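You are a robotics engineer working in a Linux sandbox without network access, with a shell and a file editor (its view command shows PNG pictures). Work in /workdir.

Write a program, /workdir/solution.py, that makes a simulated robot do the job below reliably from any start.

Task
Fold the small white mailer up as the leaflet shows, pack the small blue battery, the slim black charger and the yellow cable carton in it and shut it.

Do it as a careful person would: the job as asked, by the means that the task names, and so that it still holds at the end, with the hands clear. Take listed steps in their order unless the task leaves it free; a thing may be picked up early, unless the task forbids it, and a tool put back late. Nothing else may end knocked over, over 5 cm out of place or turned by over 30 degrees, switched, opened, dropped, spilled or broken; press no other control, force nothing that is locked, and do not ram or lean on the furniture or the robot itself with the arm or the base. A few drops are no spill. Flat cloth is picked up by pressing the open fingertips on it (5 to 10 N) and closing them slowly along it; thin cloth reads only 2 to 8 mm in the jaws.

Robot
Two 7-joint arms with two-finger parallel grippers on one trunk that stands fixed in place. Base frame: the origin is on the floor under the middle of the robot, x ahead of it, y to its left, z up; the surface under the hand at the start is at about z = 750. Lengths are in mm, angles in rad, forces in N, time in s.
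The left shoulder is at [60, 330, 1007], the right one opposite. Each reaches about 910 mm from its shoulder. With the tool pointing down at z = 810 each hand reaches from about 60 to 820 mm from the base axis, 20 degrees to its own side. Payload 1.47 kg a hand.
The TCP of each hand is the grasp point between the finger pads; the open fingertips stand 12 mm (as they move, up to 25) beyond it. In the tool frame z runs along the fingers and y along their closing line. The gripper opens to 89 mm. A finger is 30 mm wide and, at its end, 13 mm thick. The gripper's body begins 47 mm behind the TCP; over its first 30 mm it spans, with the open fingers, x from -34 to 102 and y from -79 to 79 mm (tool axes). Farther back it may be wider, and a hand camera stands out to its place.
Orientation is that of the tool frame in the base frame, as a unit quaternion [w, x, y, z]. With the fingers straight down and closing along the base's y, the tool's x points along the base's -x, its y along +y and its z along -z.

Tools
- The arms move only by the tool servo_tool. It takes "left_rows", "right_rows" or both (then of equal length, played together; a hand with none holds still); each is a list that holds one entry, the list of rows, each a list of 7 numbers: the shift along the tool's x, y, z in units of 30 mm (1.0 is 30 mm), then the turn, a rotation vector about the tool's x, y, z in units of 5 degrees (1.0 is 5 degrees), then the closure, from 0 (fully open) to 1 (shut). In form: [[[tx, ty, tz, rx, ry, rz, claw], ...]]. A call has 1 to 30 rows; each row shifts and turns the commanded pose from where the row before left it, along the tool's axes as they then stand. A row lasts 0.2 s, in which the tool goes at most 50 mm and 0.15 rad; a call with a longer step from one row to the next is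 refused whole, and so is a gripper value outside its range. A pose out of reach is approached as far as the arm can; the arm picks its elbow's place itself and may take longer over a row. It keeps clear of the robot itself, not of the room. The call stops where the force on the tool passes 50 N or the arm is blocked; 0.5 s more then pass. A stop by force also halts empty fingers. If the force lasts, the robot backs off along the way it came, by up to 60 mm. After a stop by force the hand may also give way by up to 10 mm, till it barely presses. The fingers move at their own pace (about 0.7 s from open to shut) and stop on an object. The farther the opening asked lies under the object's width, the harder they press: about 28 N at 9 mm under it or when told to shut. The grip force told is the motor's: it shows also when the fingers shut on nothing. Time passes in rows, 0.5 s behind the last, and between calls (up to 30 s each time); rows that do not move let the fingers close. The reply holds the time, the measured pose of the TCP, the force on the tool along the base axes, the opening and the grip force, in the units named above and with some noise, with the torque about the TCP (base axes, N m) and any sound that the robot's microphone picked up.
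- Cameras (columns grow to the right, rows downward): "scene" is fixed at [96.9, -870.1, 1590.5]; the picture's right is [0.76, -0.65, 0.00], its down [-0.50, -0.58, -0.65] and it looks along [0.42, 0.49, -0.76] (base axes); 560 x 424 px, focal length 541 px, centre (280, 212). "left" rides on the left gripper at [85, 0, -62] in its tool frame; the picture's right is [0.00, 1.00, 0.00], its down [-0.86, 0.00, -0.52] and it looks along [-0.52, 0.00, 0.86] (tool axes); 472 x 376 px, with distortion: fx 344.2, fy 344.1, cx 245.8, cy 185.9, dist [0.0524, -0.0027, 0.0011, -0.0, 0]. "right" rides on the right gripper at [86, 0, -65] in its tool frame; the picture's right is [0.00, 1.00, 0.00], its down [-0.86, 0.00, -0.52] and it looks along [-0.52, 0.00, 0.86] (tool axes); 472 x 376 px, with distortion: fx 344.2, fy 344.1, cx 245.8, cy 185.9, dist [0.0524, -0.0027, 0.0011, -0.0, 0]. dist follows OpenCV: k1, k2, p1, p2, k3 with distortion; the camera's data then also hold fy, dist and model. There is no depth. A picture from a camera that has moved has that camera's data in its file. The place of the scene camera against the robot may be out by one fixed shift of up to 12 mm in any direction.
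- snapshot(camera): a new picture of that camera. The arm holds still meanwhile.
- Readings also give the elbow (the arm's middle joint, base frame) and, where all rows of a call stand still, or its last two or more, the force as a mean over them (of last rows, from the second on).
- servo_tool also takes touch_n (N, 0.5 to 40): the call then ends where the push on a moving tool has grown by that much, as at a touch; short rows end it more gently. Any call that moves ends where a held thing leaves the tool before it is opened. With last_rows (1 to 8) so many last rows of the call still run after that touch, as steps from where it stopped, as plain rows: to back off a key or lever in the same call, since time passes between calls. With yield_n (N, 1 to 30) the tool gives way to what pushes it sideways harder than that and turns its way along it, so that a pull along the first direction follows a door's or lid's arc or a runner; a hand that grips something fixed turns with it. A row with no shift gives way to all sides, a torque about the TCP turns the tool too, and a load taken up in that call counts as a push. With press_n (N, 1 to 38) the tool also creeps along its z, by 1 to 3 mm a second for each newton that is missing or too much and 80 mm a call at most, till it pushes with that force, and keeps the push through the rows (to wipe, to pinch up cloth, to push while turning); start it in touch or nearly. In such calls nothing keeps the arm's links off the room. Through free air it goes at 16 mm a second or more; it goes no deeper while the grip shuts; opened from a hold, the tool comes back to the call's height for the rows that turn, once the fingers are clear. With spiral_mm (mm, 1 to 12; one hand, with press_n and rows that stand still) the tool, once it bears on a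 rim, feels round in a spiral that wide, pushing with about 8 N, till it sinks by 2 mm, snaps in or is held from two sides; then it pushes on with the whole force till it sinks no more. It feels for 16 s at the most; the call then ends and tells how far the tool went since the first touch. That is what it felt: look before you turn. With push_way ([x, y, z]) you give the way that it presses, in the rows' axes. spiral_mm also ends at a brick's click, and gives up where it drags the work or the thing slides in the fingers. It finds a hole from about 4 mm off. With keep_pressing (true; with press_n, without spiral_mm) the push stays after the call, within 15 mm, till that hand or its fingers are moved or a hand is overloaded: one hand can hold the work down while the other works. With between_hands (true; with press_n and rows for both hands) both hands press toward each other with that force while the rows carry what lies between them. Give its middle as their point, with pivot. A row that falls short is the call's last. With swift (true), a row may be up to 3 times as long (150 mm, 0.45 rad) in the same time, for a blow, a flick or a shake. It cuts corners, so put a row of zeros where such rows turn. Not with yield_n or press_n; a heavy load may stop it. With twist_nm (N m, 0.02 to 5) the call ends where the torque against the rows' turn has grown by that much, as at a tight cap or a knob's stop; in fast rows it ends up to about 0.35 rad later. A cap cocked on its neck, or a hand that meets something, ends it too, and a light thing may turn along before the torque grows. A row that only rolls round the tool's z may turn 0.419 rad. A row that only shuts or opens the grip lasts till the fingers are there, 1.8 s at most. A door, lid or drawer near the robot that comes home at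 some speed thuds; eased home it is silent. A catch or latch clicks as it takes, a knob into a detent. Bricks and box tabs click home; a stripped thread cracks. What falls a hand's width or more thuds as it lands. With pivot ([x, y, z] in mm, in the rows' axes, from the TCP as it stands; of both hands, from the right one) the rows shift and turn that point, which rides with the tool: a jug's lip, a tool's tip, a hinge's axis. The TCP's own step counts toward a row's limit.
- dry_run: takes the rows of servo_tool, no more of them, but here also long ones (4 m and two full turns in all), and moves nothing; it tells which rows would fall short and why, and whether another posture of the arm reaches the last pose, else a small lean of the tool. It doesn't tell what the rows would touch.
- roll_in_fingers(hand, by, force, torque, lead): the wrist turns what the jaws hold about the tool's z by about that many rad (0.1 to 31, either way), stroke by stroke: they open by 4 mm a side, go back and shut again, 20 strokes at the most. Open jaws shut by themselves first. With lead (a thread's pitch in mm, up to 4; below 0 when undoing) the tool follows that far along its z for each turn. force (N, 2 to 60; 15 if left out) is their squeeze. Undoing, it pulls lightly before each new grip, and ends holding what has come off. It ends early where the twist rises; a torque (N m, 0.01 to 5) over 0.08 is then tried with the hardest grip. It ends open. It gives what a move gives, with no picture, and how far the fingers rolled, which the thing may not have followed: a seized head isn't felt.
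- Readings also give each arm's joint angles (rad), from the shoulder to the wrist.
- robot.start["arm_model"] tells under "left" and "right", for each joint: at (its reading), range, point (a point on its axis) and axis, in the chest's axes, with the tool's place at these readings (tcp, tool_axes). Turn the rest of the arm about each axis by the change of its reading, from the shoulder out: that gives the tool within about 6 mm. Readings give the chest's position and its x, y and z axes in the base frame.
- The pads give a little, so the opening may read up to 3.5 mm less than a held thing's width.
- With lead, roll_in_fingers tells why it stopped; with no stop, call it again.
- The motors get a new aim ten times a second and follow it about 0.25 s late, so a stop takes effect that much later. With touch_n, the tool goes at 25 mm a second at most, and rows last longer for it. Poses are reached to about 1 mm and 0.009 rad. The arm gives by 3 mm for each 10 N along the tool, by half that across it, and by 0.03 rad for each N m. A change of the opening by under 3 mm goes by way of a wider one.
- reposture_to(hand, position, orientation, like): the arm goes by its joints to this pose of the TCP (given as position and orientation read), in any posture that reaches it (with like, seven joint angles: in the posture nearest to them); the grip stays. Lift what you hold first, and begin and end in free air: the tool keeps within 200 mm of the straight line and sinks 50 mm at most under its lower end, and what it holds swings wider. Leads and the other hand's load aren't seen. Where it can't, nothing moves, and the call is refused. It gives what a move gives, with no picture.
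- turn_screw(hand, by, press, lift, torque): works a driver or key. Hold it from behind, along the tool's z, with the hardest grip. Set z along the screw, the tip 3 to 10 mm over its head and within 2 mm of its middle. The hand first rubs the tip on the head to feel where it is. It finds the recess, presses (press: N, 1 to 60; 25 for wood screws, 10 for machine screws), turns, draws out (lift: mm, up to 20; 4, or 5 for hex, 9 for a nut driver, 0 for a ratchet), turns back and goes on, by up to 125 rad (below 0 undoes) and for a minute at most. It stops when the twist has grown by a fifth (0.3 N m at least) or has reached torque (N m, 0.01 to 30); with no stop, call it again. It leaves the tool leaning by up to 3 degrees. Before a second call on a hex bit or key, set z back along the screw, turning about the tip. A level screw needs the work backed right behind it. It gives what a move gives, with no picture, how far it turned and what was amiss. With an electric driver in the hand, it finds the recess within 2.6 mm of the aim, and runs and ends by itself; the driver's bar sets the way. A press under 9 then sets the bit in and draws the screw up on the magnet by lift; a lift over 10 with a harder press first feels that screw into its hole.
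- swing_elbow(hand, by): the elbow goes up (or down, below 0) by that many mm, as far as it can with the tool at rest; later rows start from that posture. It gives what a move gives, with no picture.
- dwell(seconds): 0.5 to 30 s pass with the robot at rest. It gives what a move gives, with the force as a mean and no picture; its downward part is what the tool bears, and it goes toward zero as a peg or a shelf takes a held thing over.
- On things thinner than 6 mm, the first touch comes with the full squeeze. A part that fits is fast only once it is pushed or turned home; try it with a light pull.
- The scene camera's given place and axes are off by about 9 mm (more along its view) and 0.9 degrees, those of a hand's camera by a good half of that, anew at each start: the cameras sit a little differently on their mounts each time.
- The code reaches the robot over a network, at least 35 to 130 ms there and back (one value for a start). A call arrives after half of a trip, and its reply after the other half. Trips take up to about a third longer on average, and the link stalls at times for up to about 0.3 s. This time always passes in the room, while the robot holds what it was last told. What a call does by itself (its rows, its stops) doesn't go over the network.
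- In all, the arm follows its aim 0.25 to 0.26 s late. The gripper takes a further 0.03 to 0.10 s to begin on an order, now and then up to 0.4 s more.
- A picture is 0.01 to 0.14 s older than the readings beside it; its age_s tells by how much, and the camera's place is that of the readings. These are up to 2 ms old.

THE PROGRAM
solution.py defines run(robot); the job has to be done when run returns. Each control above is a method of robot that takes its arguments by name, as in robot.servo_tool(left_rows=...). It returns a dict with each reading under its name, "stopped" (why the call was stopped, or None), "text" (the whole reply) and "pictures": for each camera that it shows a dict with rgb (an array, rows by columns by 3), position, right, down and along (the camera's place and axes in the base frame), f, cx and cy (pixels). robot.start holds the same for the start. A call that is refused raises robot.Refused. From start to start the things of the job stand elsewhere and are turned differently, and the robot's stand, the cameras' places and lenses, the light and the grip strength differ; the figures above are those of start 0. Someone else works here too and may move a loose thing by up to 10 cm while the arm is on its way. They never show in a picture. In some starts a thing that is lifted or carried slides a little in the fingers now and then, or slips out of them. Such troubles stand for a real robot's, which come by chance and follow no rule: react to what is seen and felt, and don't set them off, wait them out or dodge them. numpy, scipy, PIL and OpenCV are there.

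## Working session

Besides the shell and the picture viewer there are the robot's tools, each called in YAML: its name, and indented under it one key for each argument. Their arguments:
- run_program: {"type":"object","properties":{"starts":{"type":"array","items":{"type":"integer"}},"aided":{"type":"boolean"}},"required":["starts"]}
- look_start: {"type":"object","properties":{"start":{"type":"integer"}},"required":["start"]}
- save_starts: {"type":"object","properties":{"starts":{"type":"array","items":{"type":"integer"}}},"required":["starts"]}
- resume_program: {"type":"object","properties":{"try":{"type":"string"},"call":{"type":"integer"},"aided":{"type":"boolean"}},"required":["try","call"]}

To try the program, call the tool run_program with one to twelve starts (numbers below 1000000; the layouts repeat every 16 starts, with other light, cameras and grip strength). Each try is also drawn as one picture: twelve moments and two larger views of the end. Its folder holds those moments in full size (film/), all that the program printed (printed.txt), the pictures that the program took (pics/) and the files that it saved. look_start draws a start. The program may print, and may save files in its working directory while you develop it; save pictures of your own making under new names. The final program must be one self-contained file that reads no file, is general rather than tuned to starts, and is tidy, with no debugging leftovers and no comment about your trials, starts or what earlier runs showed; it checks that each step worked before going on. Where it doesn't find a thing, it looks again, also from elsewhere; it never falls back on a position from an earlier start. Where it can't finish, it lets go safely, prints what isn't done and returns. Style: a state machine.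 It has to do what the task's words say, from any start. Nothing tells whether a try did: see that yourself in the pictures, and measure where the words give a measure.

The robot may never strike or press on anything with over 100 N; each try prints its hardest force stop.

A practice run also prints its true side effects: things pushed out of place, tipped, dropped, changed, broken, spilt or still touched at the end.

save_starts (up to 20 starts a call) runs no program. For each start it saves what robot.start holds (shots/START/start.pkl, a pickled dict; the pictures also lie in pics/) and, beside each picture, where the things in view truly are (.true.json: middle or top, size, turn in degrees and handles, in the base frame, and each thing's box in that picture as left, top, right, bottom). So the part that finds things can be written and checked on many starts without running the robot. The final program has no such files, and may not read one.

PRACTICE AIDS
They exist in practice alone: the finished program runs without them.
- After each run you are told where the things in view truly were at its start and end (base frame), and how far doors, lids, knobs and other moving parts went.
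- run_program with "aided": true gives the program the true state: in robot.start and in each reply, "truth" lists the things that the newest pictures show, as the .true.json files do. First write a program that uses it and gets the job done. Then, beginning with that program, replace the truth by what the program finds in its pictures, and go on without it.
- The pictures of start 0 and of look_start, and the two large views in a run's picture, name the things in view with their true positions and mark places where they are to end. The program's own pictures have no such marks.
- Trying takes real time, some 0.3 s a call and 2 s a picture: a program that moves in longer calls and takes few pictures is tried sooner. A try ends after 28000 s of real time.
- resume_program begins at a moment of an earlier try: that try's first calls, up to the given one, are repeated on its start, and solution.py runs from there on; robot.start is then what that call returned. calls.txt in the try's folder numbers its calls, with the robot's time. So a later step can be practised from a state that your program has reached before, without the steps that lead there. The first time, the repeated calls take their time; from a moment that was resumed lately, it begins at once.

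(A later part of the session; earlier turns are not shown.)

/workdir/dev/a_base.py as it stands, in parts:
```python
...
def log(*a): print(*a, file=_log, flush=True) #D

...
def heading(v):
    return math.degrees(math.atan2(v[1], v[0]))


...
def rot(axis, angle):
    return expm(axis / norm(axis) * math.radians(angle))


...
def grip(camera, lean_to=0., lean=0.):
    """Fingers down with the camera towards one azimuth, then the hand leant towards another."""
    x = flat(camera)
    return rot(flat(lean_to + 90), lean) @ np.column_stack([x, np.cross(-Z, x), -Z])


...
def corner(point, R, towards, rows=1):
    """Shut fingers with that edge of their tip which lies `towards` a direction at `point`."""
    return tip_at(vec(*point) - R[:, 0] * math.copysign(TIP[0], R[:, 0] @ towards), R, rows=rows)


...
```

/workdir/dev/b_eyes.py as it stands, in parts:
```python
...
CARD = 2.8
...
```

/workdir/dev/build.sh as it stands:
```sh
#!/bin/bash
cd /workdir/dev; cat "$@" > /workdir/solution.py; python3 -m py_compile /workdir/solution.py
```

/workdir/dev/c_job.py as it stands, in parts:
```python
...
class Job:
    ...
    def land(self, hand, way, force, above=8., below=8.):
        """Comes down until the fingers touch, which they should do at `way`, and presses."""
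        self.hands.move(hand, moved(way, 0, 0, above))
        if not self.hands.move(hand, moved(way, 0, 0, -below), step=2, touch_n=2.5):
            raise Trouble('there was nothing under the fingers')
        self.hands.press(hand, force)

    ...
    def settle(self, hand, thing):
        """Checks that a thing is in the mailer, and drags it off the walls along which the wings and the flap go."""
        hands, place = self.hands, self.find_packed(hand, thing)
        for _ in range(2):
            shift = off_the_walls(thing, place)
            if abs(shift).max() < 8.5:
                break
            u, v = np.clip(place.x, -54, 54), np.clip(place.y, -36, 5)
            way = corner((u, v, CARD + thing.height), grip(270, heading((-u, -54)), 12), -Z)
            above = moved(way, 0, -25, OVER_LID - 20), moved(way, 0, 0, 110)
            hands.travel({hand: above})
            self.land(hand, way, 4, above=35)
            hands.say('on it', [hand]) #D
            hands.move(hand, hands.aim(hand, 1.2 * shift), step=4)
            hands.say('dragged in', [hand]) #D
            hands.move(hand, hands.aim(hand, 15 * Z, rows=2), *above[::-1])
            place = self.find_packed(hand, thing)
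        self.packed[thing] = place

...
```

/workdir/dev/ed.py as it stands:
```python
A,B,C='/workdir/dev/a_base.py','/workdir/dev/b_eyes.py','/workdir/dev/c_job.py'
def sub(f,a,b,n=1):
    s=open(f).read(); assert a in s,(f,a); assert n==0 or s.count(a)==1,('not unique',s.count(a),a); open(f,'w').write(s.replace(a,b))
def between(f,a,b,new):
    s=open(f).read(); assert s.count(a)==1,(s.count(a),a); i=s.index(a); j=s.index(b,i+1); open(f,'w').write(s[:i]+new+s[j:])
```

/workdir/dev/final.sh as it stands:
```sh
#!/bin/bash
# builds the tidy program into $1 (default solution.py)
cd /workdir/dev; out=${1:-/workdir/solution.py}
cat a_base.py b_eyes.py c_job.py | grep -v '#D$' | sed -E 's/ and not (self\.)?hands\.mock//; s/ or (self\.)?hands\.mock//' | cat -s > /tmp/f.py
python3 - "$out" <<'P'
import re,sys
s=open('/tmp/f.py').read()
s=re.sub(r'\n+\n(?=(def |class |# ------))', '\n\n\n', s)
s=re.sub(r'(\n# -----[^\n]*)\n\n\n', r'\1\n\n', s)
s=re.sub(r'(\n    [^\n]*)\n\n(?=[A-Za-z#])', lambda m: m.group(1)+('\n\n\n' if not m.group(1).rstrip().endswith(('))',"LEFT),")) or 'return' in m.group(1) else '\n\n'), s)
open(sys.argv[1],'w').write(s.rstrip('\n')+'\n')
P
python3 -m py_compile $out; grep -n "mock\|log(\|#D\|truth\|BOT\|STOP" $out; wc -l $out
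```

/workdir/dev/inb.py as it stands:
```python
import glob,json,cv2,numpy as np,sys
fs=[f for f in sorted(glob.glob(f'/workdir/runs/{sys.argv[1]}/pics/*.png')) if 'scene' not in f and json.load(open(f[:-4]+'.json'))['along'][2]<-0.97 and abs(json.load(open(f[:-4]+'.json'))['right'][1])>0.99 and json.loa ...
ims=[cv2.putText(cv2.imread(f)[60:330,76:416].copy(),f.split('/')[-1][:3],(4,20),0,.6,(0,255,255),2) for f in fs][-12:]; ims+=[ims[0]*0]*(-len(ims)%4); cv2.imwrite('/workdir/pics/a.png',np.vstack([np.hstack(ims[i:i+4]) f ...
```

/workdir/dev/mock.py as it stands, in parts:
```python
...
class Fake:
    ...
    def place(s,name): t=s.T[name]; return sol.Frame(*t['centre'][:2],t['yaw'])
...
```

resume_program:
  try: "089_start191"
  call: 412
  aided: true

```text
start 191: the program ran to its end; ended at 1150 s after 168 calls; force stops 0; side effects: spares charger was dropped, not set down; picture: runs/091_start191/film.png
truly, at the start (base frame, mm): small white mailer middle [478.0, 22.0, 751.0], turned -81.0 degrees; small blue battery middle [532.0, 260.0, 759.0], turned 156.0 degrees; small white mailer inside top [482.0, 23.0, 753.0], turned -81.0 degrees; slim black charger middle [591.0, -328.0, 758.0], turned 149.0 degrees; yellow cable carton middle [651.0, -177.0, 758.0], turned -46.0 degrees; small white mailer left front ear middle [381.0, 116.0, 751.0], turned to 0.0 degrees (shut 90.0, open 0.0); small white mailer left outer wall middle [459.0, 141.0, 752.0], turned to 0.0 degrees (shut 90.0, open 0.0); small white mailer front wall middle [396.0, 10.0, 751.0], turned to 0.0 degrees (shut 90.0, open 0.0); small white mailer left wall top middle [454.0, 175.0, 752.0], turned to 0.0 degrees (shut 90.0, open 0.0); mailer leaflet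 middle [595.0, -617.0, 883.0], turned -91.0 degrees; small white mailer left inner wall middle [449.0, 209.0, 752.0], turned to 0.0 degrees (shut 90.0, open 0.0); small white mailer left back ear middle [542.0, 141.0, 751.0], turned to 0.0 degrees (shut 90.0, open 0.0); small white mailer back wall middle [560.0, 35.0, 751.0], turned to -0.0 degrees (shut 90.0, open 0.0); small white mailer right front ear middle [413.0, -97.0, 751.0], turned to 0.0 degrees (shut 90.0, open 0.0); small white mailer right outer wall middle [496.0, -96.0, 752.0], turned to 0.0 degrees (shut 90.0, open 0.0); small white mailer left lid wing middle [625.0, 146.0, 751.0], turned to 0.0 degrees (shut 90.0, open 0.0)
truly, at the end (base frame, mm): small white mailer middle [384.0, 6.0, 751.0], turned -90.0 degrees; small blue battery middle [391.0, 31.0, 778.0], turned -91.0 degrees; small white mailer inside top [388.0, 6.0, 753.0], turned -90.0 degrees; slim black charger middle [404.0, 23.0, 761.0], turned 82.0 degrees; yellow cable carton middle [378.0, -52.0, 761.0], turned 92.0 degrees; small white mailer left wall top middle [385.0, 91.0, 815.0], turned to 87.4 degrees (shut 90.0, open 0.0); small white mailer right wall top middle [384.0, -79.0, 815.0], turned to 89.3 degrees (shut 90.0, open 0.0); small white mailer left lid wing middle [382.0, 83.0, 801.0], turned to 89.9 degrees (shut 90.0, open 0.0); small white mailer left front ear middle [352.0, 91.0, 784.0], turned to 89.4 degrees (shut 90.0, open 0.0); small white mailer left outer wall middle [385.0, 94.0, 783.0], turned to 89.6 degrees (shut 90.0, open 0.0); small white mailer right lid wing middle [381.0, -71.0, 801.0], turned to 89.9 degrees (shut 90.0, open 0.0); small white mailer lid middle [386.0, 6.0, 824.0], turned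 to 78.2 degrees (shut 90.0, open 0.0); small white mailer left back ear middle [413.0, 91.0, 781.0], turned to 89.5 degrees (shut 90.0, open 0.0); small white mailer right outer wall middle [384.0, -83.0, 783.0], turned to 89.6 degrees (shut 90.0, open 0.0); small white mailer right front ear middle [352.0, -79.0, 784.0], turned to 89.5 degrees (shut 90.0, open 0.0); small white mailer tuck flap middle [335.0, 6.0, 805.0], turned to 97.0 degrees (shut 90.0, open 0.0)
truly, parts that move: small white mailer left front ear turns from 90 (shut) to 0 (open) degrees: 0 at the start, 0 to 89.4 on the way, 89.4 at the end; small white mailer left outer wall turns from 90 (shut) to 0 (open) degrees: 0 at the start, 0 to 89.6 on the way, 89.6 at the end; small white mailer front wall turns from 90 (shut) to 0 (open) degrees: 0 at the start, 0 to 85.2 on the way, 83.5 at the end; small white mailer left wall top turns from 90 (shut) to 0 (open) degrees: 0 at the start, 0 to 90.5 on the way, 87.4 at the end; small white mailer left inner wall turns from 90 (shut) to 0 (open) degrees: 0 at the start, 0 to 91.9 on the way, 91.9 at the end; small white mailer left back ear turns from 90 (shut) to 0 (open) degrees: 0 at the start, 0 to 89.5 on the way, 89.5 at the end; small white mailer back wall turns from 90 (shut) to 0 (open) degrees: -0 at the start, -0 to 91.2 on the way, 91.2 at the end; small white mailer right front ear turns from 90 (shut) to 0 (open) degrees: 0 at the start, 0 to 91.1 on the way, 89.5 at the end
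TROUBLE shut the lid the lid does not go down
TROUBLE shut the lid the flap is not in the fingers
TROUBLE shut the lid the side wall is not under the fingers
```

```bash
cd /workdir && cut -c1-200 runs/091_start191/log.txt | grep -v "POSTURE\|height" | sed 's/ [lr][a-z][a-z]=[0-9]*//g' | head -90; python3 dev/inb.py 091_start191
```

```text
   [12] look share 0.76 moved (0.0 0.0 0.0) at [374.0, 1.0, -90.0] {'front': 88, 'back': 82, 'lid': 3} err (0.7 -1.4 -0.2)
edge 280 {'left': [0.0, 0.0, 0.0, 0.0, 0.0, 0.0], 'right': [0.0, 0.0, 0.0, 0.0, 0.0, 0.0]}
   [14] look share 0.85 moved (0.2 1.3 0.0) at [375.0, 1.0, -90.0] {'front': 88, 'back': 82, 'lid': 3} err (0.9 -0.1 -0.2)
   [14] saw slim black charger 0.58 [392.0, 14.0, 98.0] err -1 2 10
packed [-13.  17.   8.]
== pack the cable carton
   [22] saw small blue battery 0.86 [535.0, 261.0, 158.0] err 1 1 0
   [22] saw yellow cable carton 0.94 [614.0, -133.0, 146.0] err 2 -0 0
grasp yellow cable carton 15 55
   [25] saw yellow cable carton 0.96 [611.0, -134.0, 144.0] err -1 -1 -1
[28] gripped t=887 r(135 237 5)F(0 -0 -0)w40.3 bw=84 M(-1 0 1) y0 t0
   [31] look share 0.77 moved (-0.4 1.0 0.2) at [376.0, 2.0, -90.0] {'front': 88, 'back': 82, 'lid': 3} err (0.5 0.9 0.1)
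   [36] look share 0.82 moved (5.2 -4.9 -1.5) at [371.0, -4.0, -91.0] {'front': 88, 'back': 82, 'lid': 2} err (0.6 1.0 0.6)
   [36] saw yellow cable carton 0.88 [364.0, -61.0, 92.0] err 2 -1 2
packed [57. -6.  3.]
[41] on it t=918 r(55 10 26)F(-1 -1 3) bw=84 fw=85 M(-1 -1 1) y-1 t0
[42] dragged in t=920 r(42 19 24)F(0 0 -0) bw=84 fw=85 M(-1 -1 1) y-1 t0
   [45] look share 0.80 moved (-0.2 1.2 0.1) at [372.0, -3.0, -91.0] {'front': 88, 'back': 82, 'lid': 2} err (0.4 2.2 0.7)
   [45] saw yellow cable carton 0.88 [365.0, -60.0, 90.0] err 3 -0 0
packed [57. -6.  1.]
[50] on it t=934 r(54 9 25)F(-1 1 4) bw=84 fw=85 M(-0 -2 2) y-1 t0
[51] dragged in t=935 r(42 17 23)F(0 0 -0) bw=84 fw=85 M(-0 -2 1) y-1 t0
   [54] look share 0.81 moved (0.7 -1.5 -0.2) at [371.0, -4.0, -91.0] {'front': 88, 'back': 82, 'lid': 2} err (1.1 0.7 0.5)
   [54] saw yellow cable carton 0.87 [364.0, -61.0, 90.0] err 2 -0 0
packed [57. -6.  1.]
== pack the battery
grasp small blue battery 107 67
   [59] saw small blue battery 0.87 [535.0, 260.0, 158.0] err 1 0 0
[62] gripped t=955 l(-267 156 10)F(-0 -0 -1)w55.4 M(-1 -1 1) y-1 t0
   [65] look share 0.82 moved (-0.8 -3.7 0.5) at [367.0, -3.0, -91.0] {'front': 92, 'back': 81, 'lid': 1} err (0.3 -2.9 1.0)
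   [70] look share 0.89 moved (-0.0 1.5 0.3) at [369.0, -3.0, -91.0] {'front': 89, 'back': 83, 'lid': 2} err (0.2 0.6 0.3)
   [70] saw small blue battery 0.88 [356.0, 25.0, 93.0] err 3 1 5
packed [-28. -13.   4.]
[75] on it t=980 l(-28 -0 41)F(0 -0 1) bw=84 fw=85 M(-0 -1 1) y-0 t0
[76] dragged in t=982 l(-27 18 41)F(-0 -1 3) bw=84 fw=85 M(-0 -1 1) y-0 t0
   [79] look share 0.96 moved (-0.2 -0.0 -0.0) at [369.0, -3.0, -91.0] {'front': 89, 'back': 82, 'lid': 2} err (0.0 0.6 0.3)
   [79] saw small blue battery 0.78 [369.0, 25.0, 87.0] err 4 1 -2
packed [-28.  -0.  -2.]
== fold the left wing
   [86] look share 0.91 moved (-1.4 -1.7 -0.5) at [367.0, -2.0, -91.0] {'front': 88, 'back': 81, 'lid': 4} err (-1.4 -1.1 -0.3)
[89] pinched t=1008 r(40 -55 30)F(0 -1 1)w2.8 bw=84 fw=85 M(0 -1 1) y0 t0
[93] held t=1013 l(-183 -38 189)F(-0 -0 0) r(40 -54 29)F(0 -1 15)w3.4 bw=84 fw=84 M(-1 0 1) y0 t0
   [94] look share 0.92 moved (-1.7 1.1 0.4) at [381.0, 5.0, -90.0] {'front': 86, 'back': 84, 'lid': 2} err (-1.1 0.9 0.4)
[96] round 3.5 t=1020 l(-43 52 99)F(-3 -3 1) r(43 -54 29)F(-0 1 14)w3.4 fw=84 l=-5 M(4 1 1) y-1 t0
[97] rest t=1022 l(-138 16 101)F(0 0 -1) r(43 -54 29)F(0 1 15)w3.4 fw=84 M(4 1 1) y-1 t0
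[97] wing t=1022 l(-138 16 101)F(0 0 -1) r(43 -54 29)F(0 1 15)w3.4 fw=84 M(4 1 1) y-1 t0
   stands out left wing 1429 0.0 928.0 0.6
== fold the right wing
[100] released t=1026 r(41 -63 100)F(-1 -1 -1)w41.8 bw=84 fw=84 M(4 -0 1) y-1 t0
   [107] look share 0.88 moved (1.8 1.7 -0.6) at [382.0, 5.0, -91.0] {'front': 84, 'back': 84, 'lid': -1} err (-2.1 1.8 0.4)
[110] pinched t=1042 l(-40 -54 31)F(0 0 0)w2.7 bw=84 fw=85 M(2 0 2) y-0 t0
[113] held t=1045 l(-40 -54 31)F(-2 -1 19)w2.7 r(182 -39 190)F(-0 -0 -0) bw=84 fw=85 M(2 -0 2) y-0 t0
   [114] look share 0.85 moved (1.8 -0.5 -0.2) at [382.0, 3.0, -91.0] {'front': 87, 'back': 81, 'lid': 2} err (-0.1 -0.1 0.2)
[116] round 3.0 t=1052 l(-43 -54 31)F(-1 -0 18)w3.4 r(43 52 100)F(2 -3 0) fw=84 l=-5 M(-2 1 1) y1 t0
[117] rest t=1054 l(-43 -54 31)F(-2 -0 17)w3.4 r(139 15 102)F(-0 -0 -0) fw=84 M(-2 2 1) y1 t0
[117] wing t=1054 l(-43 -54 31)F(-2 -0 17)w3.4 r(139 15 102)F(-0 -0 -0) fw=84 M(-2 2 1) y1 t0
   stands out right wing 1413 0.0 1413.0 0.49
== fold the flap
[122] held t=1059 l(-43 -54 31)F(3 0 11)w3.4 r(183 -38 189)F(0 -0 1) bw=83 fw=85 M(-2 0 1) y1 t0
   [123] look share 0.86 moved (-2.2 0.8 0.1) at [383.0, 3.0, -90.0] {'front': 86, 'back': 82, 'lid': 0} err (-0.4 0.4 -0.5)
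[127] leaning t=1064 l(-43 -55 30)F(2 4 9)w2.9 r(83 -0 80)F(3 -1 22) fw=85 M(-1 0 1) y1 t0
[128] released t=1067 l(-39 -62 100)F(1 -1 -0)w42.1 fw=85 M(-1 1 1) y1 t0
[131] pinched t=1078 l(-46 57 196)F(0 1 1)w2.9 r(83 0 80)F(0 -1 22) bw=84 fw=85 l=6 M(-1 1 1) y1 t0
[132] flap t=1083 l(-46 22 163)F(-2 -2 1)w2.9 r(83 0 80)F(1 -1 21) fw=85 l=7 tf=89 M(-1 1 2) y-0 t0
[133] let go t=1086 l(-109 30 187)F(-0 0 -1)w24.0 r(83 0 80)F(2 -1 22) bw=85 fw=85 tf=44 M(-1 1 1) y-0 t0
== shut the lid
[137] above t=1092 l(5 70 187)F(-0 0 -0)w56.0 r(83 0 80)F(1 -1 21) bw=85 fw=85 tf=44 M(-1 1 1) y-0 t0
[138] under t=1096 l(7 3 126)F(-0 2 3)w46.2 r(83 1 80)F(1 -1 22) bw=91 l=22 tf=110 M(-1 1 1) y-0 t0
   ODD 139 ['stopped in row 16 (left hand): the held thing left the tool; the commanded pose is now the measured one'] 
[141] steered t=1102 l(6 -27 78)F(-2 -3 5)w40.4 r(84 1 80)F(-0 -1 20) fw=84 l=72 tf=99 M(-1 1 1) y-0 t0
[142] on top t=1105 l(5 -8 80)F(-0 -1 1) r(84 0 80)F(1 -1 19) bw=91 fw=84 l=76 tf=98 M(-1 1 1) y-0 t0
[143] lid 84 t=1106 l(7 -15 77)F(-1 4 5) r(84 1 80)F(-0 -1 19) bw=91 fw=84 l=79 tf=96 M(-1 1 1) y-0 t0
[144] lid 88 t=1108 l(7 -15 76)F(-3 -0 14) r(84 1 80)F(-0 0 19) bw=91 fw=84 l=80 tf=96 M(-1 1 1) y-0 t0
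[146] free t=1111 l(7 -17 157)F(0 -0 -0) r(145 -1 143)F(0 -0 -0) fw=84 l=79 tf=97 M(-1 1 1) y-0 t0
TROUBLE the lid does not go down
[154] leaning t=1122 l(6 -15 229)F(-0 0 0) r(86 -3 79)F(1 1 24) bw=91 fw=84 l=79 tf=97 M(-1 1 1) y-0 t0
[158] pinched t=1136 l(-47 -46 130)F(0 -0 0) r(86 -3 79)F(0 1 24) l=78 tf=97 M(-1 1 1) y-0 t0
TROUBLE the flap is not in the fingers
[166] leaning t=1147 l(-119 -45 246)F(0 1 1) r(87 -4 69)F(0 1 0) bw=91 fw=84 l=78 tf=97 M(-4 2 1) y1 t0
TROUBLE the side wall is not under the fingers
```

View /workdir/pics/a.png

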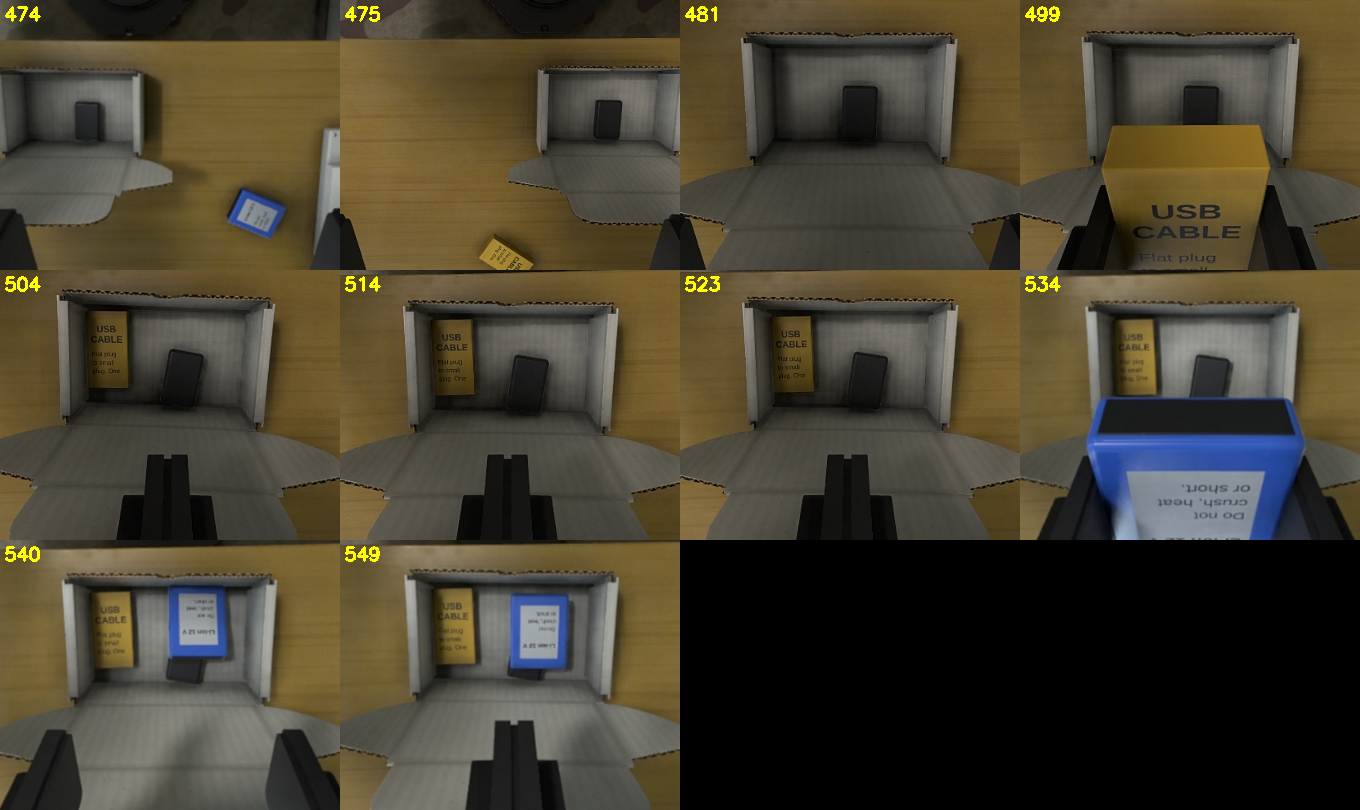

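```bash
cd /workdir && PYTHONPATH=dev python3 - <<'E'
from ed import *
sub(C,'''            u, v = np.clip(place.x, -54, 54), np.clip(place.y, -36, 5)
            way = corner((u, v, CARD + thing.height), grip(270, heading((-u, -54)), 12), -Z)
''','''            u, v = np.clip(place.x, -54, 54), np.clip(place.y, -27, 0)
            way = corner((u, v, CARD + thing.height), rot(Y, -0.37 * u) @ grip(270, 270, 9), -Z)
''')
sub(C,'''self.land(hand, way, 4, above=35)''','''self.land(hand, way, 5, above=35)''')
E
dev/build.sh a_base.py b_eyes.py c_job.py x5.py; python3 -c "import ast;ast.parse(open('solution.py').read())"
```

```text
(no output)
```

resume_program:
  try: "089_start191"
  call: 412
  aided: true

```text
start 191: the program ran to its end; ended at 1151 s after 165 calls; force stops 0; side effects: spares charger was dropped, not set down; picture: runs/092_start191/film.png
truly, at the start (base frame, mm): small white mailer middle [478.0, 22.0, 751.0], turned -81.0 degrees; small blue battery middle [532.0, 260.0, 759.0], turned 156.0 degrees; small white mailer inside top [482.0, 23.0, 753.0], turned -81.0 degrees; slim black charger middle [591.0, -328.0, 758.0], turned 149.0 degrees; yellow cable carton middle [651.0, -177.0, 758.0], turned -46.0 degrees; small white mailer left front ear middle [381.0, 116.0, 751.0], turned to 0.0 degrees (shut 90.0, open 0.0); small white mailer left outer wall middle [459.0, 141.0, 752.0], turned to 0.0 degrees (shut 90.0, open 0.0); small white mailer front wall middle [396.0, 10.0, 751.0], turned to 0.0 degrees (shut 90.0, open 0.0); small white mailer left wall top middle [454.0, 175.0, 752.0], turned to 0.0 degrees (shut 90.0, open 0.0); mailer leaflet middle [595.0, -617.0, 883.0], turned -91.0 degrees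; small white mailer left inner wall middle [449.0, 209.0, 752.0], turned to 0.0 degrees (shut 90.0, open 0.0); small white mailer left back ear middle [542.0, 141.0, 751.0], turned to 0.0 degrees (shut 90.0, open 0.0); small white mailer back wall middle [560.0, 35.0, 751.0], turned to -0.0 degrees (shut 90.0, open 0.0); small white mailer right front ear middle [413.0, -97.0, 751.0], turned to 0.0 degrees (shut 90.0, open 0.0); small white mailer right outer wall middle [496.0, -96.0, 752.0], turned to 0.0 degrees (shut 90.0, open 0.0); small white mailer left lid wing middle [625.0, 146.0, 751.0], turned to 0.0 degrees (shut 90.0, open 0.0)
truly, at the end (base frame, mm): small white mailer middle [376.0, 3.0, 751.0], turned -91.0 degrees; small blue battery middle [361.0, 32.0, 776.0], turned -92.0 degrees; small white mailer inside top [380.0, 3.0, 753.0], turned -91.0 degrees; slim black charger middle [396.0, 25.0, 761.0], turned 79.0 degrees; yellow cable carton middle [371.0, -53.0, 761.0], turned 90.0 degrees; small white mailer left wall top middle [378.0, 88.0, 815.0], turned to 87.9 degrees (shut 90.0, open 0.0); small white mailer right wall top middle [374.0, -82.0, 815.0], turned to 89.3 degrees (shut 90.0, open 0.0); small white mailer left lid wing middle [375.0, 80.0, 801.0], turned to 89.7 degrees (shut 90.0, open 0.0); small white mailer left front ear middle [346.0, 89.0, 784.0], turned to 89.4 degrees (shut 90.0, open 0.0); small white mailer right lid wing middle [371.0, -74.0, 801.0], turned to 90.6 degrees (shut 90.0, open 0.0); small white mailer left outer wall middle [378.0, 92.0, 783.0], turned to 89.6 degrees (shut 90.0, open 0.0); small white mailer lid middle [377.0, 3.0, 824.0], turned to 78.0 degrees (shut 90.0, open 0.0); small white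 mailer right outer wall middle [374.0, -85.0, 783.0], turned to 89.6 degrees (shut 90.0, open 0.0); small white mailer left back ear middle [406.0, 88.0, 781.0], turned to 89.5 degrees (shut 90.0, open 0.0); small white mailer right front ear middle [342.0, -81.0, 784.0], turned to 89.5 degrees (shut 90.0, open 0.0); small white mailer right inner wall middle [374.0, -78.0, 784.0], turned to 90.0 degrees (shut 90.0, open 0.0)
truly, parts that move: small white mailer left front ear turns from 90 (shut) to 0 (open) degrees: 0 at the start, 0 to 89.4 on the way, 89.4 at the end; small white mailer left outer wall turns from 90 (shut) to 0 (open) degrees: 0 at the start, 0 to 89.6 on the way, 89.6 at the end; small white mailer front wall turns from 90 (shut) to 0 (open) degrees: 0 at the start, 0 to 85.2 on the way, 83.6 at the end; small white mailer left wall top turns from 90 (shut) to 0 (open) degrees: 0 at the start, 0 to 90.5 on the way, 87.9 at the end; small white mailer left inner wall turns from 90 (shut) to 0 (open) degrees: 0 at the start, 0 to 91.4 on the way, 91.4 at the end; small white mailer left back ear turns from 90 (shut) to 0 (open) degrees: 0 at the start, 0 to 89.5 on the way, 89.5 at the end; small white mailer back wall turns from 90 (shut) to 0 (open) degrees: -0 at the start, -0 to 91.2 on the way, 91.2 at the end; small white mailer right front ear turns from 90 (shut) to 0 (open) degrees: 0 at the start, 0 to 91.1 on the way, 89.5 at the end
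TROUBLE shut the lid the lid does not go down
TROUBLE shut the lid the flap is not in the fingers
TROUBLE shut the lid the side wall is not under the fingers
```

```bash
cd /workdir && cp dev/final_v4.py solution.py; cut -c1-200 runs/092_start191/log.txt | grep "packed\|on it\|dragged in\|TROUBLE\|lid [0-9]*  *t=\|==\|ODD\|end" | sed 's/ [lr][a-z][a-z]=[0-9]*//g' | head -60; python3 dev/inb.py 092_start191
```

```text
packed [-12.  18.   3.]
== pack the cable carton
packed [58. -5.  2.]
[41] on it t=920 r(54 11 24)F(0 -1 6) bw=84 fw=85 M(0 -2 1) y-0 t0
[42] dragged in t=922 r(40 18 23)F(1 -1 5) bw=84 fw=85 M(-2 0 1) y-0 t0
packed [58. -3.  1.]
[50] on it t=936 r(52 12 24)F(-1 1 2) bw=84 fw=85 M(-0 -1 1) y-0 t0
[51] dragged in t=938 r(39 16 23)F(-1 -2 3) bw=84 fw=85 M(-1 1 1) y-0 t0
packed [57. -4.  1.]
== pack the battery
packed [-26. -15.   1.]
[75] on it t=986 l(-27 -2 41)F(0 0 1) bw=84 fw=85 M(-1 -1 1) y-0 t0
[76] dragged in t=988 l(-27 16 41)F(0 0 5) bw=84 fw=85 M(-1 -1 1) y-0 t0
packed [-27.   4.  -2.]
== fold the left wing
== fold the right wing
== fold the flap
== shut the lid
[141] lid 84 t=1108 l(7 -15 77)F(-1 3 6) r(83 -0 81)F(-0 1 22) bw=91 fw=84 l=79 tf=96 M(-2 0 1) y1 t0
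TROUBLE the lid does not go down
TROUBLE the flap is not in the fingers
TROUBLE the side wall is not under the fingers
```

```bash
cd /workdir && python3 - <<'E'
import glob,re
tot=0;inside=[];slips=0
for f in sorted(glob.glob('runs/0[67][0-9]_*/log.txt')+glob.glob('runs/08[0-4]_*/log.txt')):
    L=open(f).read().split('\n')
    if not any(l.startswith('packed') for l in L): continue
    tot+=1; pend=None; cur=''
    for l in L:
        if l.startswith('== '): cur=l
        if l.startswith('TROUBLE') and 'pack' in cur and ('not in the fingers' in l or 'held thing' in l): pend=l; slips+=1
        if 'gripped' in l: pend=None
        if l.startswith('packed') and pend: inside.append((f.split('/')[1],cur[:24],l)); pend=None
print(tot,'runs',slips,'slips'); print(*inside,sep='\n')
E
grep -l "does not go down\|sprung open" runs/0[6-8][0-9]_*/printed.txt
```

```text
66 runs 19 slips

runs/065_start0/printed.txt
runs/065_start8/printed.txt
runs/065_start9/printed.txt
runs/067_start22/printed.txt
runs/089_start191/printed.txt
```

```bash
cd /workdir && cp dev/c_job.py dev/c_job_settle_attempt.py && cp dev/c_job_v4.py dev/c_job.py && dev/final.sh; cmp solution.py dev/final_v4.py && echo same; cp dev/final_v4.py solution.py
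```

```text
1793 /workdir/solution.py
same
```

run_program:
  starts: [208,209,210,211,212,213,214,215,216,217,218,219]

```text
start 208: the program ran to its end; ended at 692 s after 351 calls; force stops 0; side effects: none; picture: runs/093_start208/film.png
truly, at the start (base frame, mm): small white mailer middle [433.0, -15.0, 751.0], turned -122.0 degrees; small blue battery middle [664.0, 162.0, 759.0], turned 31.0 degrees; small white mailer inside top [436.0, -17.0, 753.0], turned -122.0 degrees; slim black charger middle [604.0, -228.0, 758.0], turned -109.0 degrees; yellow cable carton middle [686.0, -320.0, 758.0], turned 59.0 degrees; small white mailer left front ear middle [420.0, 120.0, 751.0], turned to -0.0 degrees (shut 90.0, open 0.0); small white mailer right back ear middle [445.0, -149.0, 751.0], turned to 0.0 degrees (shut 90.0, open 0.0); small white mailer right inner wall middle [333.0, -175.0, 751.0], turned to -0.0 degrees (shut 90.0, open 0.0); small white mailer left outer wall middle [496.0, 87.0, 751.0], turned to -0.0 degrees (shut 90.0, open 0.0); small white mailer left wall top middle [515.0, 117.0, 751.0], turned to -0.0 degrees (shut 90.0, open 0.0); small white mailer right wall top middle [351.0, -146.0, 751.0], turned to -0.0 degrees (shut 90.0, open 0.0); small white mailer left inner wall middle [533.0, 146.0, 751.0], turned to -0.0 degrees (shut 90.0, open 0.0); small white mailer right outer wall middle [369.0, -116.0, 751.0], turned to -0.0 degrees (shut 90.0, open 0.0); small white mailer right lid wing middle [519.0, -186.0, 751.0], turned to 0.0 degrees (shut 90.0, open 0.0); small white mailer front wall middle [362.0, 29.0, 751.0], turned to 0.0 degrees (shut 90.0, open 0.0); small white mailer left back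 ear middle [559.0, 33.0, 751.0], turned to 0.0 degrees (shut 90.0, open 0.0)
truly, at the end (base frame, mm): small white mailer left wall top middle [382.0, 46.0, 815.0], turned to 86.6 degrees (shut 90.0, open 0.0); small white mailer left outer wall middle [382.0, 50.0, 783.0], turned to 89.6 degrees (shut 90.0, open 0.0); small white mailer left lid wing middle [385.0, 38.0, 789.0], turned to 91.1 degrees (shut 90.0, open 0.0); small white mailer left inner wall middle [382.0, 42.0, 784.0], turned to 92.7 degrees (shut 90.0, open 0.0); small white mailer left front ear middle [351.0, 47.0, 784.0], turned to 89.4 degrees (shut 90.0, open 0.0); small white mailer right wall top middle [380.0, -124.0, 814.0], turned to 93.2 degrees (shut 90.0, open 0.0); small white mailer lid middle [383.0, -39.0, 812.0], turned to 92.5 degrees (shut 90.0, open 0.0); small white mailer right outer wall middle [380.0, -127.0, 783.0], turned to 89.6 degrees (shut 90.0, open 0.0); small white mailer right lid wing middle [383.0, -116.0, 789.0], turned to 90.7 degrees (shut 90.0, open 0.0); small white mailer right front ear middle [348.0, -124.0, 784.0], turned to 89.4 degrees (shut 90.0, open 0.0); small white mailer right inner wall middle [380.0, -120.0, 783.0], turned to 86.2 degrees (shut 90.0, open 0.0); small white mailer back wall middle [433.0, -40.0, 783.0], turned to 90.1 degrees (shut 90.0, open 0.0); small white mailer tuck flap middle [333.0, -38.0, 782.0], turned to 86.8 degrees (shut 90.0, open 0.0); small white mailer front wall middle [327.0, -38.0, 783.0], turned to 84.5 degrees (shut 90.0, open 0.0); mailer leaflet middle [590.0, -623.0, 883.0], turned -96.0 degrees
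truly, parts that move: small white mailer left front ear turns from 90 (shut) to 0 (open) degrees: -0 at the start, -31.2 to 172 on the way, 89.4 at the end; small white mailer right back ear turns from 90 (shut) to 0 (open) degrees: 0 at the start, -40.3 to 172 on the way, 89.4 at the end; small white mailer right inner wall turns from 90 (shut) to 0 (open) degrees: -0 at the start, -0.2 to 106.7 on the way, 86.2 at the end; small white mailer left outer wall turns from 90 (shut) to 0 (open) degrees: -0 at the start, -0 to 90.7 on the way, 89.6 at the end; small white mailer left wall top turns from 90 (shut) to 0 (open) degrees: -0 at the start, -0 to 97.2 on the way, 86.6 at the end; small white mailer right wall top turns from 90 (shut) to 0 (open) degrees: -0 at the start, -1.1 to 95.2 on the way, 93.2 at the end; small white mailer left inner wall turns from 90 (shut) to 0 (open) degrees: -0 at the start, -0 to 108.3 on the way, 92.7 at the end; small white mailer right outer wall turns from 90 (shut) to 0 (open) degrees: -0 at the start, -0 to 91 on the way, 89.6 at the end
The mailer is folded, packed and shut.

start 209: the program ran to its end; ended at 693 s after 332 calls; force stops 0; side effects: none; picture: runs/093_start209/film.png
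truly, at the start (base frame, mm): small white mailer middle [592.0, -20.0, 751.0], turned 159.0 degrees; small blue battery middle [719.0, 205.0, 759.0], turned -171.0 degrees; small white mailer inside top [591.0, -24.0, 753.0], turned 159.0 degrees; slim black charger middle [636.0, -304.0, 758.0], turned 56.0 degrees; yellow cable carton middle [799.0, -206.0, 758.0], turned -159.0 degrees; small white mailer right front ear middle [521.0, 94.0, 751.0], turned to -0.0 degrees (shut 90.0, open 0.0); small white mailer right inner wall middle [416.0, 47.0, 751.0], turned to -0.0 degrees (shut 90.0, open 0.0); small white mailer right wall top middle [448.0, 35.0, 751.0], turned to -0.0 degrees (shut 90.0, open 0.0); small white mailer right outer wall middle [480.0, 22.0, 751.0], turned to -0.0 degrees (shut 90.0, open 0.0); small white mailer tuck flap middle [507.0, -247.0, 751.0], turned to -0.0 degrees (shut 90.0, open 0.0); small white mailer right back ear middle [463.0, -58.0, 751.0], turned to 0.0 degrees (shut 90.0, open 0.0); small white mailer right lid wing middle [440.0, -138.0, 751.0], turned to 0.0 degrees (shut 90.0, open 0.0); small white mailer front wall middle [622.0, 57.0, 751.0], turned to 0.0 degrees (shut 90.0, open 0.0); small white mailer lid middle [534.0, -174.0, 751.0], turned to -0.0 degrees (shut 90.0, open 0.0); small white mailer back wall middle [563.0, -98.0, 751.0], turned to -0.0 degrees (shut 90.0, open 0.0); small white mailer left lid wing middle [628.0, -209.0, 751.0], turned to 0.0 degrees (shut 90.0, open 0.0)
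truly, at the end (base frame, mm): small white mailer left wall top middle [444.0, 101.0, 815.0], turned to 83.4 degrees (shut 90.0, open 0.0); small white mailer left outer wall middle [444.0, 104.0, 783.0], turned to 89.6 degrees (shut 90.0, open 0.0); small white mailer left lid wing middle [447.0, 92.0, 789.0], turned to 89.7 degrees (shut 90.0, open 0.0); small white mailer left inner wall middle [444.0, 97.0, 785.0], turned to 95.9 degrees (shut 90.0, open 0.0); small white mailer left front ear middle [411.0, 100.0, 784.0], turned to 89.4 degrees (shut 90.0, open 0.0); small white mailer right wall top middle [445.0, -70.0, 815.0], turned to 89.2 degrees (shut 90.0, open 0.0); small white mailer lid middle [447.0, 15.0, 812.0], turned to 93.3 degrees (shut 90.0, open 0.0); small white mailer right outer wall middle [445.0, -73.0, 783.0], turned to 89.5 degrees (shut 90.0, open 0.0); small white mailer right lid wing middle [448.0, -61.0, 789.0], turned to 90.7 degrees (shut 90.0, open 0.0); small white mailer right inner wall middle [445.0, -66.0, 784.0], turned to 90.1 degrees (shut 90.0, open 0.0); small white mailer right front ear middle [413.0, -70.0, 784.0], turned to 89.4 degrees (shut 90.0, open 0.0); small white mailer back wall middle [496.0, 16.0, 783.0], turned to 89.4 degrees (shut 90.0, open 0.0); small white mailer tuck flap middle [396.0, 15.0, 782.0], turned to 86.0 degrees (shut 90.0, open 0.0); small white mailer front wall middle [389.0, 15.0, 782.0], turned to 83.6 degrees (shut 90.0, open 0.0)
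truly, parts that move: small white mailer right front ear turns from 90 (shut) to 0 (open) degrees: -0 at the start, -25.1 to 172 on the way, 89.4 at the end; small white mailer right inner wall turns from 90 (shut) to 0 (open) degrees: -0 at the start, -0.1 to 101.5 on the way, 90.1 at the end; small white mailer right wall top turns from 90 (shut) to 0 (open) degrees: -0 at the start, -1.2 to 95.9 on the way, 89.2 at the end; small white mailer right outer wall turns from 90 (shut) to 0 (open) degrees: -0 at the start, -0 to 90.7 on the way, 89.5 at the end; small white mailer tuck flap turns from 90 (shut) to 0 (open) degrees: -0 at the start, -1 to 112.5 on the way, 86 at the end; small white mailer right back ear turns from 90 (shut) to 0 (open) degrees: 0 at the start, -43.7 to 172 on the way, 89.4 at the end; small white mailer right lid wing turns from 90 (shut) to 0 (open) degrees: 0 at the start, 0 to 172 on the way, 90.7 at the end; small white mailer front wall turns from 90 (shut) to 0 (open) degrees: 0 at the start, 0 to 146.1 on the way, 83.6 at the end
The mailer is folded, packed and shut.

start 210: the program ran to its end; ended at 668 s after 340 calls; force stops 0; side effects: none; picture: runs/093_start210/film.png
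truly, at the start (base frame, mm): small white mailer middle [385.0, 43.0, 751.0], turned -105.0 degrees; small blue battery middle [581.0, 199.0, 759.0], turned 66.0 degrees; small white mailer inside top [389.0, 42.0, 753.0], turned -105.0 degrees; slim black charger middle [581.0, -183.0, 758.0], turned 5.0 degrees; yellow cable carton middle [589.0, -277.0, 758.0], turned 8.0 degrees; small white mailer right back ear middle [437.0, -82.0, 751.0], turned to 0.0 degrees (shut 90.0, open 0.0); small white mailer right inner wall middle [337.0, -140.0, 751.0], turned to -0.0 degrees (shut 90.0, open 0.0); small white mailer right wall top middle [346.0, -107.0, 751.0], turned to -0.0 degrees (shut 90.0, open 0.0); small white mailer right lid wing middle [519.0, -96.0, 751.0], turned to 0.0 degrees (shut 90.0, open 0.0); small white mailer right outer wall middle [355.0, -73.0, 751.0], turned to -0.0 degrees (shut 90.0, open 0.0); small white mailer left outer wall middle [415.0, 159.0, 751.0], turned to -0.0 degrees (shut 90.0, open 0.0); small white mailer left back ear middle [491.0, 126.0, 751.0], turned to 0.0 degrees (shut 90.0, open 0.0); small white mailer left wall top middle [424.0, 192.0, 751.0], turned to -0.0 degrees (shut 90.0, open 0.0); small white mailer left inner wall middle [433.0, 225.0, 751.0], turned to -0.0 degrees (shut 90.0, open 0.0); small white mailer left front ear middle [333.0, 167.0, 751.0], turned to -0.0 degrees (shut 90.0, open 0.0); small white mailer back wall middle [466.0, 22.0, 751.0], turned to -0.0 degrees (shut 90.0, open 0.0)
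truly, at the end (base frame, mm): small white mailer left wall top middle [375.0, 114.0, 815.0], turned to 88.2 degrees (shut 90.0, open 0.0); small white mailer left outer wall middle [375.0, 117.0, 783.0], turned to 89.5 degrees (shut 90.0, open 0.0); small white mailer left lid wing middle [378.0, 105.0, 789.0], turned to 90.3 degrees (shut 90.0, open 0.0); small white mailer left inner wall middle [374.0, 110.0, 784.0], turned to 91.1 degrees (shut 90.0, open 0.0); small white mailer left front ear middle [343.0, 115.0, 784.0], turned to 89.4 degrees (shut 90.0, open 0.0); small white mailer right wall top middle [368.0, -56.0, 814.0], turned to 93.6 degrees (shut 90.0, open 0.0); small white mailer lid middle [374.0, 29.0, 812.0], turned to 93.7 degrees (shut 90.0, open 0.0); small white mailer right outer wall middle [367.0, -60.0, 783.0], turned to 89.5 degrees (shut 90.0, open 0.0); small white mailer right lid wing middle [372.0, -48.0, 789.0], turned to 90.3 degrees (shut 90.0, open 0.0); small white mailer right inner wall middle [368.0, -53.0, 783.0], turned to 85.7 degrees (shut 90.0, open 0.0); small white mailer right front ear middle [336.0, -55.0, 784.0], turned to 89.4 degrees (shut 90.0, open 0.0); small white mailer back wall middle [423.0, 27.0, 783.0], turned to 89.0 degrees (shut 90.0, open 0.0); small white mailer tuck flap middle [323.0, 31.0, 782.0], turned to 85.6 degrees (shut 90.0, open 0.0); small white mailer front wall middle [317.0, 31.0, 783.0], turned to 84.7 degrees (shut 90.0, open 0.0); mailer leaflet middle [591.0, -554.0, 883.0], turned -93.0 degrees
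truly, parts that move: small white mailer right back ear turns from 90 (shut) to 0 (open) degrees: 0 at the start, -47.7 to 172 on the way, 89.4 at the end; small white mailer right inner wall turns from 90 (shut) to 0 (open) degrees: -0 at the start, -0 to 108.4 on the way, 85.7 at the end; small white mailer right wall top turns from 90 (shut) to 0 (open) degrees: -0 at the start, -1.1 to 97.7 on the way, 93.6 at the end; small white mailer right lid wing turns from 90 (shut) to 0 (open) degrees: 0 at the start, 0 to 172 on the way, 90.3 at the end; small white mailer right outer wall turns from 90 (shut) to 0 (open) degrees: -0 at the start, -0.1 to 90.6 on the way, 89.5 at the end; small white mailer left outer wall turns from 90 (shut) to 0 (open) degrees: -0 at the start, -0 to 90.6 on the way, 89.5 at the end; small white mailer left back ear turns from 90 (shut) to 0 (open) degrees: 0 at the start, -47.7 to 172 on the way, 89.4 at the end; small white mailer left wall top turns from 90 (shut) to 0 (open) degrees: -0 at the start, -0 to 96.9 on the way, 88.2 at the end
The mailer is folded, packed and shut.

start 211: the program ran to its end; ended at 677 s after 342 calls; force stops 0; side effects: none; picture: runs/093_start211/film.png
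truly, at the start (base frame, mm): small white mailer middle [473.0, -58.0, 751.0], turned -69.0 degrees; small blue battery middle [569.0, 198.0, 759.0], turned -42.0 degrees; small white mailer inside top [477.0, -56.0, 753.0], turned -69.0 degrees; slim black charger middle [677.0, -167.0, 758.0], turned -6.0 degrees; yellow cable carton middle [684.0, -325.0, 758.0], turned -42.0 degrees; small white mailer left inner wall middle [404.0, 118.0, 751.0], turned to -0.0 degrees (shut 90.0, open 0.0); small white mailer left wall top middle [417.0, 86.0, 751.0], turned to -0.0 degrees (shut 90.0, open 0.0); small white mailer left outer wall middle [429.0, 54.0, 751.0], turned to -0.0 degrees (shut 90.0, open 0.0); small white mailer left back ear middle [510.0, 72.0, 751.0], turned to 0.0 degrees (shut 90.0, open 0.0); small white mailer left front ear middle [358.0, 13.0, 751.0], turned to -0.0 degrees (shut 90.0, open 0.0); small white mailer left lid wing middle [590.0, 95.0, 751.0], turned to 0.0 degrees (shut 90.0, open 0.0); small white mailer right front ear middle [436.0, -188.0, 751.0], turned to -0.0 degrees (shut 90.0, open 0.0); small white mailer right outer wall middle [517.0, -170.0, 751.0], turned to -0.0 degrees (shut 90.0, open 0.0); small white mailer right wall top middle [530.0, -202.0, 751.0], turned to -0.0 degrees (shut 90.0, open 0.0); small white mailer back wall middle [551.0, -27.0, 751.0], turned to -0.0 degrees (shut 90.0, open 0.0); small white mailer front wall middle [396.0, -88.0, 751.0], turned to 0.0 degrees (shut 90.0, open 0.0)
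truly, at the end (base frame, mm): small white mailer left wall top middle [382.0, 41.0, 815.0], turned to 83.5 degrees (shut 90.0, open 0.0); small white mailer left outer wall middle [382.0, 44.0, 783.0], turned to 89.6 degrees (shut 90.0, open 0.0); small white mailer left lid wing middle [385.0, 33.0, 789.0], turned to 89.8 degrees (shut 90.0, open 0.0); small white mailer left inner wall middle [382.0, 37.0, 785.0], turned to 95.8 degrees (shut 90.0, open 0.0); small white mailer left front ear middle [350.0, 40.0, 784.0], turned to 89.4 degrees (shut 90.0, open 0.0); small white mailer right wall top middle [385.0, -130.0, 814.0], turned to 91.5 degrees (shut 90.0, open 0.0); small white mailer lid middle [385.0, -44.0, 812.0], turned to 92.5 degrees (shut 90.0, open 0.0); small white mailer right outer wall middle [385.0, -133.0, 783.0], turned to 89.5 degrees (shut 90.0, open 0.0); small white mailer right lid wing middle [388.0, -121.0, 789.0], turned to 90.5 degrees (shut 90.0, open 0.0); small white mailer right front ear middle [353.0, -130.0, 784.0], turned to 89.4 degrees (shut 90.0, open 0.0); small white mailer right inner wall middle [385.0, -126.0, 784.0], turned to 87.9 degrees (shut 90.0, open 0.0); small white mailer back wall middle [435.0, -44.0, 783.0], turned to 90.2 degrees (shut 90.0, open 0.0); small white mailer tuck flap middle [335.0, -45.0, 782.0], turned to 86.9 degrees (shut 90.0, open 0.0); small white mailer front wall middle [329.0, -45.0, 783.0], turned to 84.2 degrees (shut 90.0, open 0.0); mailer leaflet middle [601.0, -613.0, 883.0], turned -95.0 degrees
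truly, parts that move: small white mailer left inner wall turns from 90 (shut) to 0 (open) degrees: -0 at the start, -0 to 109.1 on the way, 95.8 at the end; small white mailer left wall top turns from 90 (shut) to 0 (open) degrees: -0 at the start, -0 to 97.1 on the way, 83.5 at the end; small white mailer left outer wall turns from 90 (shut) to 0 (open) degrees: -0 at the start, -0 to 90.5 on the way, 89.6 at the end; small white mailer left back ear turns from 90 (shut) to 0 (open) degrees: 0 at the start, -53.5 to 172 on the way, 89.5 at the end; small white mailer left front ear turns from 90 (shut) to 0 (open) degrees: -0 at the start, -1.4 to 172 on the way, 89.4 at the end; small white mailer left lid wing turns from 90 (shut) to 0 (open) degrees: 0 at the start, 0 to 172 on the way, 89.8 at the end; small white mailer right front ear turns from 90 (shut) to 0 (open) degrees: -0 at the start, -1.8 to 172 on the way, 89.4 at the end; small white mailer right outer wall turns from 90 (shut) to 0 (open) degrees: -0 at the start, -0 to 90.5 on the way, 89.5 at the end
The mailer is folded, packed and shut.

start 212: the program ran to its end; ended at 726 s after 374 calls; force stops 0; side effects: none; picture: runs/093_start212/film.png
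truly, at the start (base frame, mm): small white mailer middle [515.0, 186.0, 751.0], turned 159.0 degrees; small blue battery middle [636.0, 347.0, 759.0], turned -174.0 degrees; small white mailer inside top [513.0, 182.0, 753.0], turned 159.0 degrees; slim black charger middle [627.0, -95.0, 758.0], turned -134.0 degrees; yellow cable carton middle [627.0, -180.0, 758.0], turned -80.0 degrees; small white mailer tuck flap middle [427.0, -40.0, 751.0], turned to -0.0 degrees (shut 90.0, open 0.0); small white mailer lid middle [455.0, 33.0, 751.0], turned to -0.0 degrees (shut 90.0, open 0.0); small white mailer left lid wing middle [549.0, -3.0, 751.0], turned to 0.0 degrees (shut 90.0, open 0.0); small white mailer right outer wall middle [403.0, 229.0, 751.0], turned to -0.0 degrees (shut 90.0, open 0.0); small white mailer right wall top middle [370.0, 242.0, 751.0], turned to -0.0 degrees (shut 90.0, open 0.0); small white mailer right back ear middle [385.0, 149.0, 751.0], turned to 0.0 degrees (shut 90.0, open 0.0); small white mailer right inner wall middle [339.0, 254.0, 751.0], turned to -0.0 degrees (shut 90.0, open 0.0); small white mailer right front ear middle [444.0, 301.0, 751.0], turned to -0.0 degrees (shut 90.0, open 0.0); small white mailer right lid wing middle [362.0, 69.0, 751.0], turned to 0.0 degrees (shut 90.0, open 0.0); small white mailer back wall middle [485.0, 108.0, 751.0], turned to -0.0 degrees (shut 90.0, open 0.0); small white mailer front wall middle [545.0, 263.0, 751.0], turned to -0.0 degrees (shut 90.0, open 0.0)
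truly, at the end (base frame, mm): small white mailer left wall top middle [376.0, 180.0, 815.0], turned to 84.8 degrees (shut 90.0, open 0.0); small white mailer left outer wall middle [376.0, 183.0, 783.0], turned to 89.6 degrees (shut 90.0, open 0.0); small white mailer left lid wing middle [380.0, 172.0, 789.0], turned to 90.0 degrees (shut 90.0, open 0.0); small white mailer left inner wall middle [376.0, 176.0, 784.0], turned to 94.5 degrees (shut 90.0, open 0.0); small white mailer left front ear middle [345.0, 181.0, 784.0], turned to 89.4 degrees (shut 90.0, open 0.0); small white mailer right wall top middle [372.0, 10.0, 814.0], turned to 94.1 degrees (shut 90.0, open 0.0); small white mailer lid middle [377.0, 95.0, 812.0], turned to 93.1 degrees (shut 90.0, open 0.0); small white mailer right outer wall middle [372.0, 6.0, 783.0], turned to 89.6 degrees (shut 90.0, open 0.0); small white mailer right lid wing middle [376.0, 18.0, 789.0], turned to 90.0 degrees (shut 90.0, open 0.0); small white mailer right inner wall middle [372.0, 13.0, 783.0], turned to 85.2 degrees (shut 90.0, open 0.0); small white mailer right front ear middle [341.0, 10.0, 784.0], turned to 89.4 degrees (shut 90.0, open 0.0); small white mailer back wall middle [426.0, 94.0, 783.0], turned to 89.5 degrees (shut 90.0, open 0.0); small white mailer tuck flap middle [326.0, 96.0, 782.0], turned to 86.2 degrees (shut 90.0, open 0.0); small white mailer front wall middle [320.0, 96.0, 783.0], turned to 84.7 degrees (shut 90.0, open 0.0); mailer leaflet middle [588.0, -470.0, 883.0], turned -91.0 degrees
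truly, parts that move: small white mailer tuck flap turns from 90 (shut) to 0 (open) degrees: -0 at the start, -0.4 to 113.4 on the way, 86.2 at the end; small white mailer lid turns from 90 (shut) to 0 (open) degrees: -0 at the start, -6.7 to 93.1 on the way, 93.1 at the end; small white mailer left lid wing turns from 90 (shut) to 0 (open) degrees: 0 at the start, 0 to 172 on the way, 90 at the end; small white mailer right outer wall turns from 90 (shut) to 0 (open) degrees: -0 at the start, -0 to 90.8 on the way, 89.6 at the end; small white mailer right wall top turns from 90 (shut) to 0 (open) degrees: -0 at the start, -1.1 to 94.5 on the way, 94.1 at the end; small white mailer right back ear turns from 90 (shut) to 0 (open) degrees: 0 at the start, -42.2 to 172 on the way, 89.4 at the end; small white mailer right inner wall turns from 90 (shut) to 0 (open) degrees: -0 at the start, -0.1 to 108.8 on the way, 85.2 at the end; small white mailer right front ear turns from 90 (shut) to 0 (open) degrees: -0 at the start, -24.5 to 172 on the way, 89.4 at the end
Trouble in "pack the cable carton": there was nothing under the fingers
The mailer is folded, packed and shut.

start 213: the program ran to its end; ended at 718 s after 347 calls; force stops 0; side effects: none; picture: runs/093_start213/film.png
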